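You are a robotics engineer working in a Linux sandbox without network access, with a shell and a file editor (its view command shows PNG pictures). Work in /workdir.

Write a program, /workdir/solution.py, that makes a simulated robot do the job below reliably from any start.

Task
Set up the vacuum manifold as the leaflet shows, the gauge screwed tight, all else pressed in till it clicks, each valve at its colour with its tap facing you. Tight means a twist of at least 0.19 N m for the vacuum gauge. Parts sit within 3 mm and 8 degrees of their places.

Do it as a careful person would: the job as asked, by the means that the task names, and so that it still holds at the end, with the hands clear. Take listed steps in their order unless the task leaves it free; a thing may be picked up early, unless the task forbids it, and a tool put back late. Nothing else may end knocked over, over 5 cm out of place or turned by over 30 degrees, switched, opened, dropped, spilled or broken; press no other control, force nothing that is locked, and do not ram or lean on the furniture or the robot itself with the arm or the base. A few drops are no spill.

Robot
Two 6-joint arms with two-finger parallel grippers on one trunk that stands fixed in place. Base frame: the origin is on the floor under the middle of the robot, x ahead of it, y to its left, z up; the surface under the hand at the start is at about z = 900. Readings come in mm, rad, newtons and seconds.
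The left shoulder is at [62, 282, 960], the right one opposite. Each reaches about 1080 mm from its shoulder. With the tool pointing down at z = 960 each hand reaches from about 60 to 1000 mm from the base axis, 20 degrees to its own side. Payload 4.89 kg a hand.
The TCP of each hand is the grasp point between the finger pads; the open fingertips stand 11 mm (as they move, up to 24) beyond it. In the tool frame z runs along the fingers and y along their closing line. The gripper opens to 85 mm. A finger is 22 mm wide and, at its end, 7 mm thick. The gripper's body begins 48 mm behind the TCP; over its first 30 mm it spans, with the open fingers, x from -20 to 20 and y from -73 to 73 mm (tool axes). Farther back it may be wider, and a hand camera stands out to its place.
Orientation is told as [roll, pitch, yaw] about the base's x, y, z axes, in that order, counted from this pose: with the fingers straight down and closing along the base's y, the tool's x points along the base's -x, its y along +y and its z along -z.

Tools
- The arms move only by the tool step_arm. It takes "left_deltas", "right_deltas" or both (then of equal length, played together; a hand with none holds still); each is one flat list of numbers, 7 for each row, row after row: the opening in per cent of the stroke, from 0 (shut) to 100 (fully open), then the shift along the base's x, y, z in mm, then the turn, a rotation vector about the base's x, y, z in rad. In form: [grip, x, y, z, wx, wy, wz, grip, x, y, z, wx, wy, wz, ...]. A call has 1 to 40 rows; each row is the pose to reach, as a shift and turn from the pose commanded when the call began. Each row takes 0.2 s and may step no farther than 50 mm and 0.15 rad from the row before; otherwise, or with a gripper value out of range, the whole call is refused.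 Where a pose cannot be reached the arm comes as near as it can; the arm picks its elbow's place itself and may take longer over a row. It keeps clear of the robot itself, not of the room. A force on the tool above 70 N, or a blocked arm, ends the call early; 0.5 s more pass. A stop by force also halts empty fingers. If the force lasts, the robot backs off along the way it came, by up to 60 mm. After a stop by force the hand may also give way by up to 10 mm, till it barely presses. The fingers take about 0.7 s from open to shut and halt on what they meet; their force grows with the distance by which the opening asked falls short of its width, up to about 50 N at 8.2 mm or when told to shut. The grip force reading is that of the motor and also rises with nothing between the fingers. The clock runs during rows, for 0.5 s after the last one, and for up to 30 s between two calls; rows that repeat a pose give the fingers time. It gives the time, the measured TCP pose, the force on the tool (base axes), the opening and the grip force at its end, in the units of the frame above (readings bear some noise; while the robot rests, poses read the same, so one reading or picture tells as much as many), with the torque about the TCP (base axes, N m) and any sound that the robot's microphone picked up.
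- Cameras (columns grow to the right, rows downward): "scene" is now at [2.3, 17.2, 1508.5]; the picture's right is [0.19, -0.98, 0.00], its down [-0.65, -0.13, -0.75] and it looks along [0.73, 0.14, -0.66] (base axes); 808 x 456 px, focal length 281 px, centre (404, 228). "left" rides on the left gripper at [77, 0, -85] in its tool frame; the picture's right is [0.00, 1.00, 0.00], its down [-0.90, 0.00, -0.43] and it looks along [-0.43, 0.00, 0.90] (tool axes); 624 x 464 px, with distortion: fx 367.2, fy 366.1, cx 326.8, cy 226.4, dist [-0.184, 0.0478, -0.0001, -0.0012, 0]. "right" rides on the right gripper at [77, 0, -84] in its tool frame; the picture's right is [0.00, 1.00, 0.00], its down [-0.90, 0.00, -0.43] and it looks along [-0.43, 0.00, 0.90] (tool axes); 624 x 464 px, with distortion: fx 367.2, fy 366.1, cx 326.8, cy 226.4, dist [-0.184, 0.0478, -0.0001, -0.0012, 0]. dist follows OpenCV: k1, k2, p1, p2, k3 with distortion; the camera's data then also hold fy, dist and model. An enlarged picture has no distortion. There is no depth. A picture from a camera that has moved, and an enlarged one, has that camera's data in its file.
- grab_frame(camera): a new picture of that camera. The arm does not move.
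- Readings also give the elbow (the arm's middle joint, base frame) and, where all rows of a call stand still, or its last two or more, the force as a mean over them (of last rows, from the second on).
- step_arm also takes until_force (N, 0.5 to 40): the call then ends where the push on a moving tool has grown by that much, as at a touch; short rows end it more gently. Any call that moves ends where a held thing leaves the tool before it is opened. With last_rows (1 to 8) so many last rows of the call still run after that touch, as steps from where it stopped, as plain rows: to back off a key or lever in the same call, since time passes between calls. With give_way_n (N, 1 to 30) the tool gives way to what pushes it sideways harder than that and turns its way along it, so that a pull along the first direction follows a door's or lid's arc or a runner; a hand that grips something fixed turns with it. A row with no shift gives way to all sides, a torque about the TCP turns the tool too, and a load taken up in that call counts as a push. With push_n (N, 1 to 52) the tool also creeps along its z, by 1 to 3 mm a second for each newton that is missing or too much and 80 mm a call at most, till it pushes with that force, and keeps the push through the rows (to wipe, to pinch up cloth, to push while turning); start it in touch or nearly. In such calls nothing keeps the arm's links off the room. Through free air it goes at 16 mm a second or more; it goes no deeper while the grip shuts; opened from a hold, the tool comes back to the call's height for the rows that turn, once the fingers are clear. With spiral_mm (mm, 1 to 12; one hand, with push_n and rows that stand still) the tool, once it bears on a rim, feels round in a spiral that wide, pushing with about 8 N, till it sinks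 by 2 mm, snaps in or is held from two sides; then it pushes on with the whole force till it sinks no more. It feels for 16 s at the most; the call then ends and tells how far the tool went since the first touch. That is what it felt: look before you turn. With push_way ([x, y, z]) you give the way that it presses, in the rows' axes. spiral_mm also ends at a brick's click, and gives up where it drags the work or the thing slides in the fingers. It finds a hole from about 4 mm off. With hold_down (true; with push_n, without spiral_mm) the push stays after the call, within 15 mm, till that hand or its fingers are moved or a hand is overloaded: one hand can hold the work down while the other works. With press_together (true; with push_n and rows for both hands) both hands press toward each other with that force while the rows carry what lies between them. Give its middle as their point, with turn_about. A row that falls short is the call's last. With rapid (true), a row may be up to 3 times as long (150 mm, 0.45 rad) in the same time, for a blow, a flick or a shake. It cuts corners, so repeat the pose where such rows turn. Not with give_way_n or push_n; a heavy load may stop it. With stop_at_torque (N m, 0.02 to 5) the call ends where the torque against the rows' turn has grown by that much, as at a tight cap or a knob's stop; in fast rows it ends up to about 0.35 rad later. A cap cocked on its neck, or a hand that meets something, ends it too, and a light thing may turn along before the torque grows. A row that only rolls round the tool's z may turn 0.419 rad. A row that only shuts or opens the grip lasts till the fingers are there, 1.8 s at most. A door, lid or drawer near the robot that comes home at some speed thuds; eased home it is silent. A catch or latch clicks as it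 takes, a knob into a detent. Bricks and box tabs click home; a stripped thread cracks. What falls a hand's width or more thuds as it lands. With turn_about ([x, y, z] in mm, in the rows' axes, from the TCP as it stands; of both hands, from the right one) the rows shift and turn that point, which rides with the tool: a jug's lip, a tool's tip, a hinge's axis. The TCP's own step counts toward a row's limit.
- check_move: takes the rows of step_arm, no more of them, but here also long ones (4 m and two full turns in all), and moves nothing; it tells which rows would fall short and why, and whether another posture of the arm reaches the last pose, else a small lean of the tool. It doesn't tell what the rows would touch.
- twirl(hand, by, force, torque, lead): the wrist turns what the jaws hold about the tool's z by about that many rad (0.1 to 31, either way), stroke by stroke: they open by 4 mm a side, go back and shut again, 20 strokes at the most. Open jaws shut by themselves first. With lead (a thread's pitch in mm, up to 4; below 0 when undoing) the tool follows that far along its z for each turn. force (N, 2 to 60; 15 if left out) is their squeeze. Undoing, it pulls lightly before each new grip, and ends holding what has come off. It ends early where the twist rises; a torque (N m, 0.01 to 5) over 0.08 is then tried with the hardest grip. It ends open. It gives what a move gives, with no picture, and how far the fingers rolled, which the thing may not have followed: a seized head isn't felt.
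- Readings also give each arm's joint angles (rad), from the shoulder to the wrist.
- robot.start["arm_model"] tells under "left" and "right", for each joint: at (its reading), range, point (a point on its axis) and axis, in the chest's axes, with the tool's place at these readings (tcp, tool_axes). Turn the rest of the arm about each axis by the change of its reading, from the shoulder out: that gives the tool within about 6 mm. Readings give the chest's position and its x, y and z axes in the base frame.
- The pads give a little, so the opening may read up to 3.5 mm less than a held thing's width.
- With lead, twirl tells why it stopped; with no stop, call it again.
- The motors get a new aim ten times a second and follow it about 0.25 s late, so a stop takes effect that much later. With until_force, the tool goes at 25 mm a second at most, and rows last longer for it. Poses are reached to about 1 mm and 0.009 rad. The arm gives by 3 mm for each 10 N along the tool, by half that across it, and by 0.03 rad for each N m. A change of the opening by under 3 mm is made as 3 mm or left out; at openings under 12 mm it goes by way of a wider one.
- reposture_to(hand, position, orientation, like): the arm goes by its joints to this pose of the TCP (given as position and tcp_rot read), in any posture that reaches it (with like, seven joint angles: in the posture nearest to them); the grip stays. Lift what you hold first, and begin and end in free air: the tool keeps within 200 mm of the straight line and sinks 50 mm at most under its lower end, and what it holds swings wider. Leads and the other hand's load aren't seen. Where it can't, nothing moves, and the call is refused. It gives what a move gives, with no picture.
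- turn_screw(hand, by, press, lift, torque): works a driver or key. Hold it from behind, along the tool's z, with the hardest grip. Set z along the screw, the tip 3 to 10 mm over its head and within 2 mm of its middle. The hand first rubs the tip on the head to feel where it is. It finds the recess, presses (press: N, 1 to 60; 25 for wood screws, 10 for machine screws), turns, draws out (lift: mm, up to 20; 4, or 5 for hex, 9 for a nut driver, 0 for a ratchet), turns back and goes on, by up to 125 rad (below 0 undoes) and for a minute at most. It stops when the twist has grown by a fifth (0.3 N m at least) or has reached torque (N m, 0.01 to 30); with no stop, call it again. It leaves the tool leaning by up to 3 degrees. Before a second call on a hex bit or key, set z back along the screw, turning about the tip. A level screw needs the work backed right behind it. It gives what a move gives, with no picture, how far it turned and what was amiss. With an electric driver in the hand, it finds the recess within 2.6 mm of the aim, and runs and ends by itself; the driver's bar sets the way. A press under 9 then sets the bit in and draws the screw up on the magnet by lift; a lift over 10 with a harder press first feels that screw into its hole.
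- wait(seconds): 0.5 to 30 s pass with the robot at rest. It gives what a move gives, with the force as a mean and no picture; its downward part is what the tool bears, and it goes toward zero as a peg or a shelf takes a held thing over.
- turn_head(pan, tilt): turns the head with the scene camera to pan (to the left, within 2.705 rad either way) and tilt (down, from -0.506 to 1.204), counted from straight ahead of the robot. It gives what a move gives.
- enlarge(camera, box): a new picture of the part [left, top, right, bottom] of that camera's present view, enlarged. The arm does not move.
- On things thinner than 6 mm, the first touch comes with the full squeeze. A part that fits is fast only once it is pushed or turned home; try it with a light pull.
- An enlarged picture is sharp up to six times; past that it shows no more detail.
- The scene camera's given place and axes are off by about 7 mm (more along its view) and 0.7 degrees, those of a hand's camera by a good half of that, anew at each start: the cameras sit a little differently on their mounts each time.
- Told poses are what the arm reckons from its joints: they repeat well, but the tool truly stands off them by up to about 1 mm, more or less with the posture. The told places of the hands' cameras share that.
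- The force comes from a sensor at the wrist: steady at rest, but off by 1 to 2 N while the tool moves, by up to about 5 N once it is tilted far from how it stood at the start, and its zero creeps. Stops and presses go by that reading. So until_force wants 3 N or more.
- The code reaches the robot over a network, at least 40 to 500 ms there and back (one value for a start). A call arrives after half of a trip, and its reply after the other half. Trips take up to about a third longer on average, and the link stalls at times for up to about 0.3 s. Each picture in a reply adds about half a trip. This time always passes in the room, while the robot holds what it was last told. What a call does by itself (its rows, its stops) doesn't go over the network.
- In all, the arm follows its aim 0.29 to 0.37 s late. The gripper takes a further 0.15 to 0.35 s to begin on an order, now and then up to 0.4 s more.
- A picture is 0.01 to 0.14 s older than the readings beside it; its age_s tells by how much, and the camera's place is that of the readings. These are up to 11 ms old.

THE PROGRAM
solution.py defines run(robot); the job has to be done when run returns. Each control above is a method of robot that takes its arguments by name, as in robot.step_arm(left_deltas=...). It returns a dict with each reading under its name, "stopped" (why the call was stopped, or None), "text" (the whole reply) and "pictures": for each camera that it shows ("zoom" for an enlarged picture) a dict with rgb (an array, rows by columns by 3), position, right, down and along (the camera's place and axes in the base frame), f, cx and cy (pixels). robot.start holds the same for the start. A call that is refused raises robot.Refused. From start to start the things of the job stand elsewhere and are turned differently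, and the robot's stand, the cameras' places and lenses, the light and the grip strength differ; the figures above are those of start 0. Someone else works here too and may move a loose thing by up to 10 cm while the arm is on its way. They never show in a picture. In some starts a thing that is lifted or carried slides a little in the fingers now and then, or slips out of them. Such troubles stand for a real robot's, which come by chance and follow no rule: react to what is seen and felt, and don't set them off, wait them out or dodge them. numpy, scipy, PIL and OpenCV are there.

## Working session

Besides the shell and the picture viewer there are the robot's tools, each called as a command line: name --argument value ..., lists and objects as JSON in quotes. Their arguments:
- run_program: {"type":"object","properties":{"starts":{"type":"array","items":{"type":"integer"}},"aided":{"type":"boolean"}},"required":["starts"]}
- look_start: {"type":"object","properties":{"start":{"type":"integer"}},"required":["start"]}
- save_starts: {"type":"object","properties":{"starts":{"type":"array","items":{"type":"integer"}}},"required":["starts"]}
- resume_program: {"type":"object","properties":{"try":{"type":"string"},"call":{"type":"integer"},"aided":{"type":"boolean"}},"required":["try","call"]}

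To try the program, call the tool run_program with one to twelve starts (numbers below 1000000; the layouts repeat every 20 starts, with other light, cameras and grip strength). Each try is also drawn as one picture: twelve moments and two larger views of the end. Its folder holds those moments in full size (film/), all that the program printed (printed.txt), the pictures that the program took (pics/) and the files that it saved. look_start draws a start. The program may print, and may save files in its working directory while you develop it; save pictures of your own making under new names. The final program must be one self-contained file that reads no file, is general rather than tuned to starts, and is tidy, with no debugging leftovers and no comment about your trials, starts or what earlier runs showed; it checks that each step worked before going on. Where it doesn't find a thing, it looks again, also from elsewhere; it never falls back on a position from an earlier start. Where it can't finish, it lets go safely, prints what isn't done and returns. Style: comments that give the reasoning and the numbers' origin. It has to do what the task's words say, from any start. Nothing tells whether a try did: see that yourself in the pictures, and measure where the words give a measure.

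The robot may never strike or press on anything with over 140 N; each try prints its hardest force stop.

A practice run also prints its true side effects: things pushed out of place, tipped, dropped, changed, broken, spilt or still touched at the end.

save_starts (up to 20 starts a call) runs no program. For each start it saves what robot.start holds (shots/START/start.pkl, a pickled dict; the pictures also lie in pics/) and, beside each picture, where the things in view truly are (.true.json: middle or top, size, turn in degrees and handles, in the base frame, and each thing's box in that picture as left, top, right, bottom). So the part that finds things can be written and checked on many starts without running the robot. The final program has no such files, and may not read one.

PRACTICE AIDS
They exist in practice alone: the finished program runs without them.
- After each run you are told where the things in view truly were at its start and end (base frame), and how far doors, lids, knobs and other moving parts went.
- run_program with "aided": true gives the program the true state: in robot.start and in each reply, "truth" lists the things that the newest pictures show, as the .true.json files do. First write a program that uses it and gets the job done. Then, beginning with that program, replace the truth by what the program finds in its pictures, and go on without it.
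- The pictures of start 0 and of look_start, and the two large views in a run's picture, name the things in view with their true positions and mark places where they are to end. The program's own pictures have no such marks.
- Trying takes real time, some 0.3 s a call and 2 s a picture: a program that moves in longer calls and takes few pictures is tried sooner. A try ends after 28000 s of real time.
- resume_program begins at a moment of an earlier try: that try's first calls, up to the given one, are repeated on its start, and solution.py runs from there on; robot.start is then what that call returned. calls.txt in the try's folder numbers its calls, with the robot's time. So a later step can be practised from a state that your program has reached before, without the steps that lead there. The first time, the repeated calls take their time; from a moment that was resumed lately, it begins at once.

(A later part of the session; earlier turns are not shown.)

```bash
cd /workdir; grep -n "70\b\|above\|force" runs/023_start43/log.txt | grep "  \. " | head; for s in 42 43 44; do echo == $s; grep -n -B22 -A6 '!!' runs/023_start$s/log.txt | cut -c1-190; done
```

```text
238:303  702.8      . step_arm left stopped in row 2 (left hand): the force on the tool passed its limit at 70  ['heard: snap'] [711.4, 174.6, 1007.0] [-2.9, 0.4, 1.2]
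== 42
45- 51   97.4  screw_tight right
46- 54  200.9     . twirl right the twist at the wrist rose to the torque asked for [] [759.5, -4.1, 1004.8] [0.5, 0.1, -0.2]
47- 55  203.0 sits_wrong right gauge 
48- 56  203.0    fit check_manifold manifold 0.78 [760.39 143.99 964.2 ] d [-0.51 -0.96  0.39] [-0.4  0.2 -0.3]
49- 57  203.0    fit <genexpr> gauge 0.68 [759.85  -4.92 965.03] d [ 0.11  0.08 -0.22] [ 0.   0.2 -0.2]
50- 57  203.0    fit <genexpr> gauge 0.68 [759.85  -4.92 965.03] d [ 0.11  0.08 -1.21] [ 0.   0.2 -0.2]
51- 57  203.0 STEP the stopper in port 3 0 ['col[ 842 -141  943]t0', 'col[ 842 -192  943]t1', 'col[ 772 -141  943]t1', 'col[ 772 -191  943]t0', 'sto[835  73 911]t90', 'sto[897 372 911]t90', 
52- 57  203.0 fit_part stopper 
53- 57  203.0  fetch stopper 
54- 57  203.0   seek stopper
55- 57  203.0     grasp right c2.56 w5.6 lean15 yaw-27 [847.25  59.8  933.45] 0.1s
56- 57  203.0     grasp right None 0.1s
57- 57  203.0     grasp left c0.05 w13.8 lean0 yaw-27 [831.66  74.44 929.69] 0.1s
58- 57  203.0   take left stopper  
59- 57  203.0      grasp left c0.05 w13.8 lean0 yaw-27 [831.66  74.44 929.69] 0.1s
60- 61  214.7      grasp left c0.00 w13.8 lean0 yaw-27 [831.23  73.31 929.69] 0.1s
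61- 65  223.5      shut left 13.6 42.9 [ 0.3 -0.2  1.1]
62- 66  226.0   lay_down left
63- 72  242.1     grasp right c0.65 w5.6 lean0 yaw-27 [596.92  -8.03 925.57] 0.0s
64- 72  242.1   take right stopper  
65- 72  242.1      grasp right c0.65 w5.6 lean0 yaw-27 [596.92  -8.03 925.57] 0.0s
66- 76  252.3      spot 0.61 sto[620  52 907]t82
67: 76  252.3    !! the stopper isn't where it was
68-With the stopper in port 3: the stopper isn't where it was.
69- 76  252.3 STEP the stopper in port 3 1 ['col[ 842 -141  943]t0', 'col[ 842 -192  943]t1', 'col[ 772 -141  943]t1', 'col[ 772 -191  943]t0', 'sto[897 372 911]t90', 'blu[728 371 911]t91', 
70- 76  252.3 recover stopper 
71- 76  252.3  find_manifold left
72- 80  260.9     fit locate manifold 0.70 [760.85 144.91 963.49] d [-0.24 -0.16  1.73] [-0.   0.   0.1]
73- 82  264.9    fit check_manifold manifold 0.81 [760.88 144.92 963.93] d [0.03 0.01 0.44] [-0.   0.1 -0. ]
== 43
44- 51   87.0    entered [ 0.18 -0.11  4.78] [0.  0.1 0.6]
45- 51   87.0  screw_tight right
46- 54  192.9     . twirl right the twist at the wrist rose to the torque asked for [] [711.5, 46.2, 1004.3] [-0.3, 0.4, 0.0]
47- 55  194.9 sits_wrong right gauge 
48- 56  194.9    fit check_manifold manifold 0.79 [710.57 194.41 964.1 ] d [-0.43 -0.65  0.02] [-0.4  0.2  0.1]
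49- 57  194.9    fit <genexpr> gauge 0.72 [711.01  45.54 964.51] d [ 0.13  0.13 -0.25] [ 0.1  0.2 -0.1]
50- 57  194.9    fit <genexpr> gauge 0.72 [711.01  45.54 964.51] d [ 0.12  0.13 -1.25] [ 0.1  0.2 -0.1]
51- 57  194.9 STEP the stopper in port 3 0 ['col[ 793 -141  942]t0', 'col[793 -90 942]t0', 'col[ 723 -140  942]t0', 'col[723 -90 942]t0', 'sto[876 452 911]t90', 'gre[839 522 911]t91', 'red[8
52- 57  194.9 fit_part stopper 
53- 57  194.9  fetch stopper 
54- 57  194.9   seek stopper
55- 57  194.9     grasp right None 0.0s
56- 57  194.9     grasp left c0.50 w13.8 lean0 yaw-31 [873.41 454.1  931.4 ] 0.1s
57- 57  194.9   take left stopper  
58- 57  194.9      grasp left c0.50 w13.8 lean0 yaw-31 [873.41 454.1  931.4 ] 0.1s
59- 61  205.2      spot 0.58 sto[822 443 911]t90
60- 61  205.2      grasp left c0.45 w13.8 lean0 yaw-31 [873.84 453.94 931.34] 0.1s
61- 65  214.1      shut left 13.7 43.8 [-0.1  0.2  0.4]
62- 66  216.5   lay_down left
63- 72  231.7     grasp right c0.65 w5.6 lean0 yaw-31 [546.17  -8.92 925.35] 0.0s
64- 72  231.7   take right stopper  
65- 72  231.7      grasp right c0.65 w5.6 lean0 yaw-31 [546.17  -8.92 925.35] 0.0s
66: 76  241.2    !! the stopper isn't where it was
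67-With the stopper in port 3: the stopper isn't where it was.
68- 76  241.2 STEP the stopper in port 3 1 ['col[ 793 -141  942]t0', 'col[793 -90 942]t0', 'col[ 723 -140  942]t0', 'col[723 -90 942]t0', 'gre[839 522 911]t91', 'red[853 354 911]t91', 'yel[7
69- 76  241.2 recover stopper 
70- 76  241.2  find_manifold left
71- 80  248.5     fit locate manifold 0.64 [710.81 195.16 963.34] d [-0.26 -0.43  1.38] [0.  0.  0.1]
72- 82  251.8    fit check_manifold manifold 0.80 [710.97 195.09 964.02] d [ 0.17 -0.07  0.68] [0.  0.1 0. ]
== 44
40- 51   89.9    home [ 660.71  -53.72 1002.02]
41- 51   89.9  enter right  
42- 53   95.2     . step_arm right stopped in row 9 (right hand): touch; the commanded pose now lies on the ro [] [660.7, -54.0, 1006.7] [0.2, -0.2, 1.4]
43- 53   95.2    entered [-0.01 -0.28  4.68] [ 0.2 -0.2  1.4]
44- 53   95.2  screw_tight right
45- 56  201.2     . twirl right the twist at the wrist rose to the torque asked for [] [660.3, -54.2, 1005.9] [-0.3, -0.6, 1.1]
46- 57  203.4 sits_wrong right gauge 
47- 58  203.4    fit check_manifold manifold 0.78 [659.57  94.76 965.34] d [-1.16 -0.43  0.51] [-0.2  0.2 -0. ]
48- 59  203.4    fit <genexpr> gauge 0.76 [659.64 -54.28 965.66] d [-0.03 -0.04 -0.01] [ 0.1  0.4 -0.1]
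49- 59  203.4    fit <genexpr> gauge 0.76 [659.63 -54.27 965.67] d [-0.04 -0.04 -1.  ] [ 0.1  0.4 -0.1]
50- 59  203.4 STEP the stopper in port 3 0 ['col[ 742 -240  943]t0', 'col[ 742 -190  943]t0', 'col[ 672 -190  943]t0', 'col[ 672 -240  942]t0', 'sto[836 359 911]t89', 'blu[672 360 931]t1', '
51- 59  203.4 fit_part stopper 
52- 59  203.4  fetch stopper 
53- 59  203.4   seek stopper
54- 59  203.4     grasp right None 0.1s
55- 59  203.4     grasp left c2.60 w5.6 lean0 yaw-51 [825.37 372.59 931.24] 0.6s
56- 59  203.4   take left stopper  
57- 59  203.4      grasp left c2.60 w5.6 lean0 yaw-51 [825.37 372.59 931.24] 0.5s
58- 63  215.0      spot 0.53 sto[835 358 911]t90
59- 63  215.0      grasp left c2.06 w5.6 lean0 yaw-51 [824.12 371.47 929.86] 0.3s
60- 67  224.9      shut left 5.5 44.0 [-0.1 -0.3  0.4]
61- 68  227.4   lay_down left
62: 74  242.8    !! the stopper isn't where it was
63-With the stopper in port 3: the stopper isn't where it was.
64- 74  242.8 STEP the stopper in port 3 1 ['col[ 742 -240  943]t0', 'col[ 742 -190  943]t0', 'col[ 672 -190  943]t0', 'col[ 672 -240  942]t0', 'blu[672 360 931]t1', 'gre[814 462 913]t91', '
65- 74  242.8 recover stopper 
66- 74  242.8  find_manifold left
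67- 77  246.2     fit locate manifold 0.64 [661.07  95.15 963.97] d [-0.05 -0.54  1.6 ] [ 0.   0.  -0.3]
68- 79  250.2    fit check_manifold manifold 0.71 [660.53  95.36 964.15] d [-0.54  0.22  0.18] [0.1 0.  0.4]
```

View /workdir/runs/023_start43/film.png

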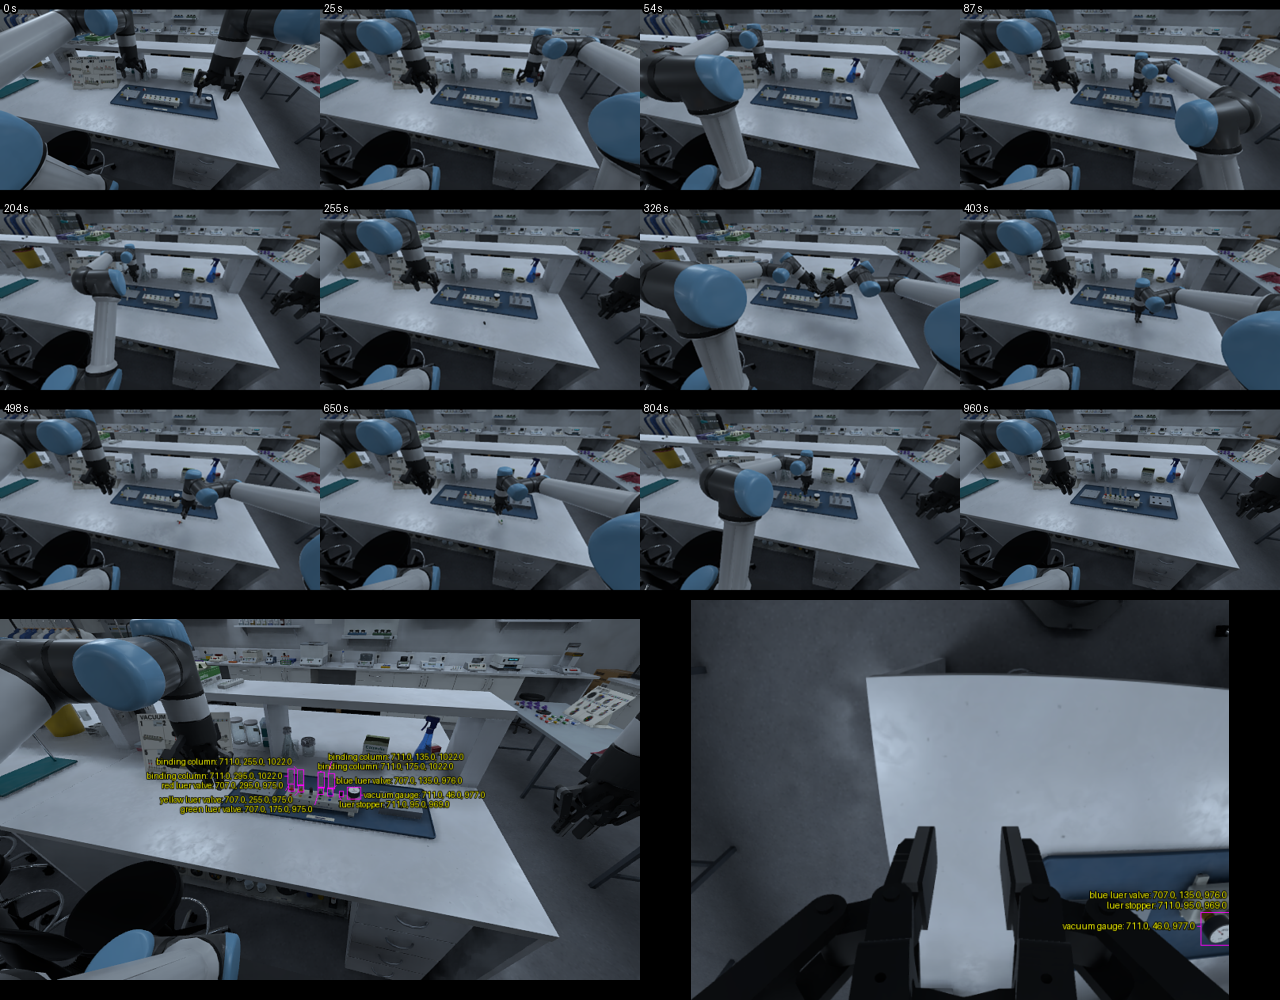

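```bash
cd /workdir && for s in 42 43 44; do echo == $s; grep -n -A34 '!!' runs/023_start$s/log.txt | grep -v "fit locate\|check_man" | cut -c1-330 | grep "spot\|STEP\|grasp\|take\|!!"; done; sed -n 222,246p runs/023_start43/log.txt | cut -c1-200; cat dev/ov.py
```

```text
== 42
67: 76  252.3    !! the stopper isn't where it was
69- 76  252.3 STEP the stopper in port 3 1 ['col[ 842 -141  943]t0', 'col[ 842 -192  943]t1', 'col[ 772 -141  943]t1', 'col[ 772 -191  943]t0', 'sto[897 372 911]t90', 'blu[728 371 911]t91', 'gre[812 501 911]t91', 'red[816 313 911]t91', 'yel[683 450 911]t91', 'sto[620  52 907]t82']
80- 93  281.2     spot 0.40 blu[729 371 913]t90
81- 95  281.2     spot 0.41 red[816 313 912]t91
82- 98  281.2     spot 0.48 gre[813 501 911]t91
86- 99  281.2     grasp right None 0.1s
87- 99  281.2     grasp right c0.66 w5.6 lean0 yaw35 [633.77  61.33 924.85] 0.0s
88- 99  281.2   take right stopper  
89- 99  281.2      grasp right c0.66 w5.6 lean0 yaw35 [633.77  61.33 924.85] 0.0s
90-103  308.2      grasp right c0.60 w5.6 lean0 yaw36 [634.08  61.85 925.75] 0.0s
== 43
66: 76  241.2    !! the stopper isn't where it was
68- 76  241.2 STEP the stopper in port 3 1 ['col[ 793 -141  942]t0', 'col[793 -90 942]t0', 'col[ 723 -140  942]t0', 'col[723 -90 942]t0', 'gre[839 522 911]t91', 'red[853 354 911]t91', 'yel[722 515 931]t1', 'blu[688 457 918]t110', 'sto[822 443 911]t90']
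79- 93  265.8     spot 0.44 blu[688 457 918]t111
80- 95  265.8     spot 0.30 gre[838 521 914]t92
81- 97  265.8     spot 0.43 blu[688 457 918]t111
82-101  281.2    spot 0.66 sto[496 100 907]t90
86-102  281.2     grasp right None 0.0s
87-102  281.2     grasp right c0.87 w5.6 lean0 yaw-154 [480.25  92.85 925.87] 0.0s
88-102  281.2   take right stopper  
89-102  281.2      grasp right c0.87 w5.6 lean0 yaw-154 [480.25  92.85 925.87] 0.0s
90-106  291.7      grasp right c0.60 w5.6 lean0 yaw-154 [480.56  92.7  925.82] 0.0s
== 44
62: 74  242.8    !! the stopper isn't where it was
64- 74  242.8 STEP the stopper in port 3 1 ['col[ 742 -240  943]t0', 'col[ 742 -190  943]t0', 'col[ 672 -190  943]t0', 'col[ 672 -240  942]t0', 'blu[672 360 931]t1', 'gre[814 462 913]t91', 'yel[681 458 912]t92', 'red[830 293 912]t91']
75- 91  264.9     spot 0.41 sto[825   1 911]t90
76-100  279.2    spot 0.69 sto[476  -4 907]t90
77-101  279.2    spot 0.35 sto[825   1 911]t91
78-111  290.9    spot 0.34 sto[826   0 911]t90
79-146  327.4    spot 0.43 sto[825   1 911]t91
80-146  327.4    spot 0.31 sto[824  -1 912]t67
84-150  327.4     grasp right c0.83 w5.6 lean0 yaw130 [464.99   8.97 926.01] 0.0s
85-150  327.4   take right stopper  
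86-150  327.4      grasp right c0.83 w5.6 lean0 yaw130 [464.99   8.97 926.01] 0.0s
87-153  354.1      grasp right c0.60 w5.6 lean0 yaw130 [465.68   8.67 925.84] 0.0s
273  636.0      grasp right c0.67 w5.6 lean0 yaw39 [548.9   13.8  926.66] 0.0s
277  649.7      spot 0.56 gre[530  -1 908]t92
277  649.7      grasp right c0.60 w5.6 lean0 yaw38 [549.27  13.94 927.05] 0.0s
281  660.7      shut right 5.5 41.6 [-0.3  1.3  0.7]
282  663.1   hand_over
284  668.1      fit check_load green valve 0.68 [ 626.23   24.31 1069.1 ] d [ 0.97  0.96 -0.1 ] [ 0.6 -0.   1.1]
284  668.1      load w5.5 [13.05 -0.01 19.81] axis [ 1.   -0.01  0.03] tap [ 0.   -0.96 -0.29]
288  679.6      shut left 13.7 43.6 [1.4 0.8 0.4]
290  683.4  line_up left 
294  691.8     fit check_load green valve 0.60 [711.15 174.19 983.2 ] d [-0.01 -0.04 -0.09] [ 0.2 -0.4  0.7]
294  691.8     load w13.7 [ 0.19  0.19 43.51] axis [-0.   -0.01 -1.  ] tap [-0.28 -0.96  0.01]
295  691.8     fit check_manifold manifold 0.75 [711.51 194.84 963.85] d [ 0.16  0.11 -0.07] [-0.  -0.  -0.1]
295  691.8    home [ 711.61  174.86 1007.37]
295  691.8  enter left  
297  695.7     . step_arm left stopped in row 7 (left hand): touch; the commanded pose now lies on the row [] [711.3, 175.1, 1014.6] [0.3, 0.2, 0.9]
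297  695.7   press_home left 
303  702.8      . step_arm left stopped in row 2 (left hand): the force on the tool passed its limit at 70  ['heard: snap'] [711.4, 174.6, 1007.0] [-2.9, 0.4, 1.2]
304  704.0    entered [-0.11 -0.26 -0.37] [-3.   0.2  0.8]
306  707.5 sits_wrong left green valve 
307  707.5    fit check_manifold manifold 0.73 [711.35 195.03 964.05] d [-0.16  0.19  0.21] [ 0.   0.1 -0. ]
308  707.5    fit <genexpr> green valve 0.75 [711.41 174.95 964.22] d [ 0.02 -0.08  0.15] [0.1 0.5 0.1]
308  707.5    fit <genexpr> green valve 0.75 [711.41 174.95 964.22] d [ 0.02 -0.08  0.15] [0.1 0.5 0.1]
308  707.5 STEP the valve in port 5 0 ['col[ 792 -140  942]t0', 'col[792 -90 942]t0', 'col[722 -90 942]t0', 'col[ 723 -140  942]t0', 'blu[689 457 918]t110']
308  707.5 fit_part blue valve 
308  707.5  fetch blue valve 
# python3 dev/ov.py RUN n1 n2 ... [raw]: pictures of a run with the fits drawn in -> v/a.png
exec(open('/workdir/dev/lib.py').read())
SH={p.name:p.shapes for p in [*VALVES.values(),STOPPER,COLUMN,GAUGE]}; SH.update(manifold=MANIFOLD,tray=TRAY,holder=HOLDER,rack=RACK,leaflet=LEAFLET)
def load(run):
    d=glob.glob(f'/workdir/runs/{run}*')[0]; return d,pickle.load(open(d+'/dbg.pkl','rb'))
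def view_of(d,D,n):
    k=[e['n'] for e in D['views']].index(n); e=D['views'][k]; v=View(loadpic(sorted(glob.glob(f'{d}/pics/*_zoom.png'))[k-len(D['views'])]),e['camera'],e['white']); v.tool=e['tool']; v.screens=[(e['tool'],fingers(e['width']))]; v.e=e; return v
def sheet(ims,cols=3,w=560):
    ims=[cv2.resize(i,(w,int(w*.735)),interpolation=cv2.INTER_AREA) for i in ims]; cols=min(cols,len(ims))
    while len(ims)%cols: ims.append(ims[0]*0)
    cv2.imwrite('/workdir/v/a.png',np.vstack([np.hstack(ims[i:i+cols]) for i in range(0,len(ims),cols)]))
if __name__=='__main__' and len(sys.argv)>1:
    ims=[]; raw='raw' in sys.argv
    for a in sys.argv[1:]:
        if a=='raw': continue
        if not a.isdigit() or len(a)==3 and a[0]=='0': d,D=load(a); continue
        n=int(a); v=view_of(d,D,n); best={}
        for f in D['fits']:
            if f['n']==n and f['name'] and f['score']>best.get(f['name'],{'score':0})['score']: best[f['name']]=f
        ims.append(label(draw(v,[] if raw else [(SH[k],inv(f['camera'])@f['T']) for k,f in best.items()],gap=1.0 if v.f>600 else 3),f"{n} "+' '.join(f"{k[:3]}{f['score']:.2f}" for k,f in best.items())))
    sheet(ims,3 if len(ims)!=4 else 2,560 if len(ims)>4 else 640)
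PARTS={p.name:p for p in [*VALVES.values(),STOPPER,COLUMN,GAUGE]}
def bench_of(path):
    d=pickle.load(open(path,'rb')); b=Bench(); b.__dict__.update(d['bench']); b.loose=[(PARTS[n],T) for n,T in d['loose']]; b.fitted={k:(PARTS[n],T) for k,(n,T) in d['fitted'].items()}; return b
def desc(p,T): return f"{p.name[:3]}{np.round(p.middle(T)).astype(int)}t{math.degrees(angle(T[:3,2],Z)):.0f}h{math.degrees(heading(T[:3,2])):.0f}"
```

```bash
cd /workdir && python3 dev/ov.py 023_start42 61 72 76 raw && cp v/a.png v/b.png && python3 dev/ov.py 023_start43 72 76 raw && cp v/a.png v/c.png && python3 dev/ov.py 023_start44 74 raw && python3 -c "
from PIL import Image
ims=[Image.open(f'v/{n}.png') for n in 'bca']
print([i.size for i in ims])
W=max(i.size[0] for i in ims);H=sum(i.size[1] for i in ims)
o=Image.new('RGB',(W,H));y=0
for i in ims:o.paste(i,(0,y));y+=i.size[1]
o.thumbnail((1100,1300));o.save('v/a.png')"
```

```text
[(1920, 470), (1280, 470), (640, 470)]
```

View /workdir/v/a.png

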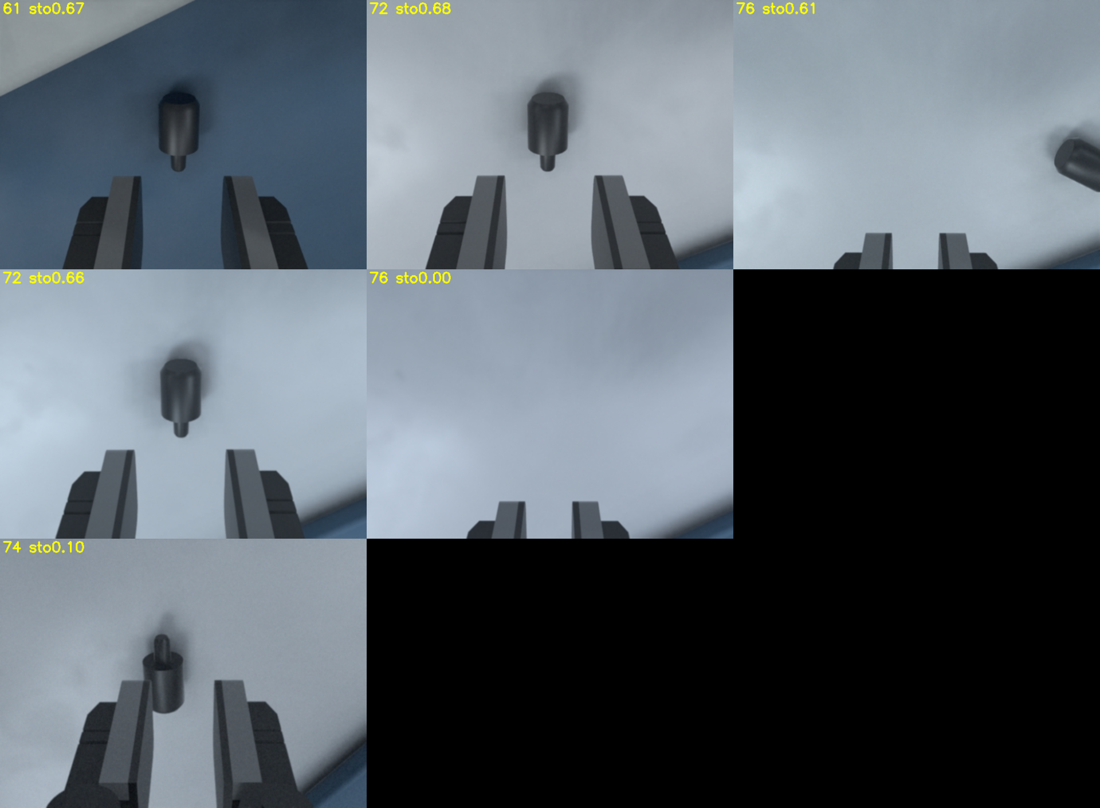

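```bash
cd /workdir && python3 dev/ov.py 023_start44 91 101 111 146 && sed -n 66,84p runs/023_start44/log.txt | cut -c1-150; grep -n "STEP" runs/023_start44/log.txt | cut -c1-60; sed -n 74,150p runs/023_start44/calls.txt | cut -c1-50 | awk '{print $3,$4}' | uniq -c | head -50
```

```text
 74  242.8  find_manifold left
 77  246.2     fit locate manifold 0.64 [661.07  95.15 963.97] d [-0.05 -0.54  1.6 ] [ 0.   0.  -0.3]
 79  250.2    fit check_manifold manifold 0.71 [660.53  95.36 964.15] d [-0.54  0.22  0.18] [0.1 0.  0.4]
 80  250.2    fit <genexpr> stopper 0.10 [660.52 115.43 962.9 ] d [-0.12  0.06 -1.26] [-0.   0.1  0. ]
 80  250.2    fit <genexpr> stopper 0.11 [660.47 115.46 963.04] d [-0.17  0.09 -2.13] [-0.   0.1  0. ]
 80  250.2  find_rack
 84  257.4     fit locate rack 0.85 [ 707.16 -240.18  904.18] d [-0.01 -0.06 -0.08] [-0.   0.3  0. ]
 84  257.4  find_holder
 88  264.9     fit locate holder 0.85 [707.36 360.75 903.6 ] d [ 0.35 -0.16 -0.64] [0.1 0.4 0.1]
 91  264.9     spot 0.41 sto[825   1 911]t90
100  279.2    spot 0.69 sto[476  -4 907]t90
101  279.2    spot 0.35 sto[825   1 911]t91
111  290.9    spot 0.34 sto[826   0 911]t90
146  327.4    spot 0.43 sto[825   1 911]t91
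146  327.4    spot 0.31 sto[824  -1 912]t67
150  327.4 fit_part stopper 
150  327.4  fetch stopper 
150  327.4   seek stopper
150  327.4     grasp right c0.83 w5.6 lean0 yaw130 [464.99   8.97 926.01] 0.0s
25: 39   46.0 STEP the gauge 0 ['col[ 742 -240  943]t0', 'co
50: 59  203.4 STEP the stopper in port 3 0 ['col[ 742 -240  
64: 74  242.8 STEP the stopper in port 3 1 ['col[ 742 -240  
107:182  413.8 STEP the stopper in port 6 0 ['col[ 742 -190 
134:215  481.3 STEP the valve in port 1 0 ['col[ 742 -190  9
170:263  590.5 STEP the valve in port 2 0 ['col[ 742 -190  9
209:312  705.8 STEP the valve in port 4 0 ['col[ 742 -190  9
247:364  833.4 STEP the valve in port 5 0 ['col[ 742 -190  9
272:388  880.6 STEP the column on valve 1 0 ['col[ 742 -190 
296:411  924.8 STEP the column on valve 2 0 ['col[ 742 -240 
320:432  962.7 STEP the column on valve 4 0 ['col[ 672 -190 
345:454 1002.0 STEP the column on valve 5 0 ['col[ 672 -240 
      1 s enlarge
      1 s step_arm
      2 s enlarge
      1 s step_arm
      2 s enlarge
      2 s step_arm
      2 s enlarge
      2 s step_arm
     10 s enlarge
      2 s step_arm
      8 s enlarge
      2 s step_arm
      5 s enlarge
      1 s step_arm
     10 s enlarge
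      1 s step_arm
     15 s enlarge
      2 s step_arm
      8 s enlarge
```

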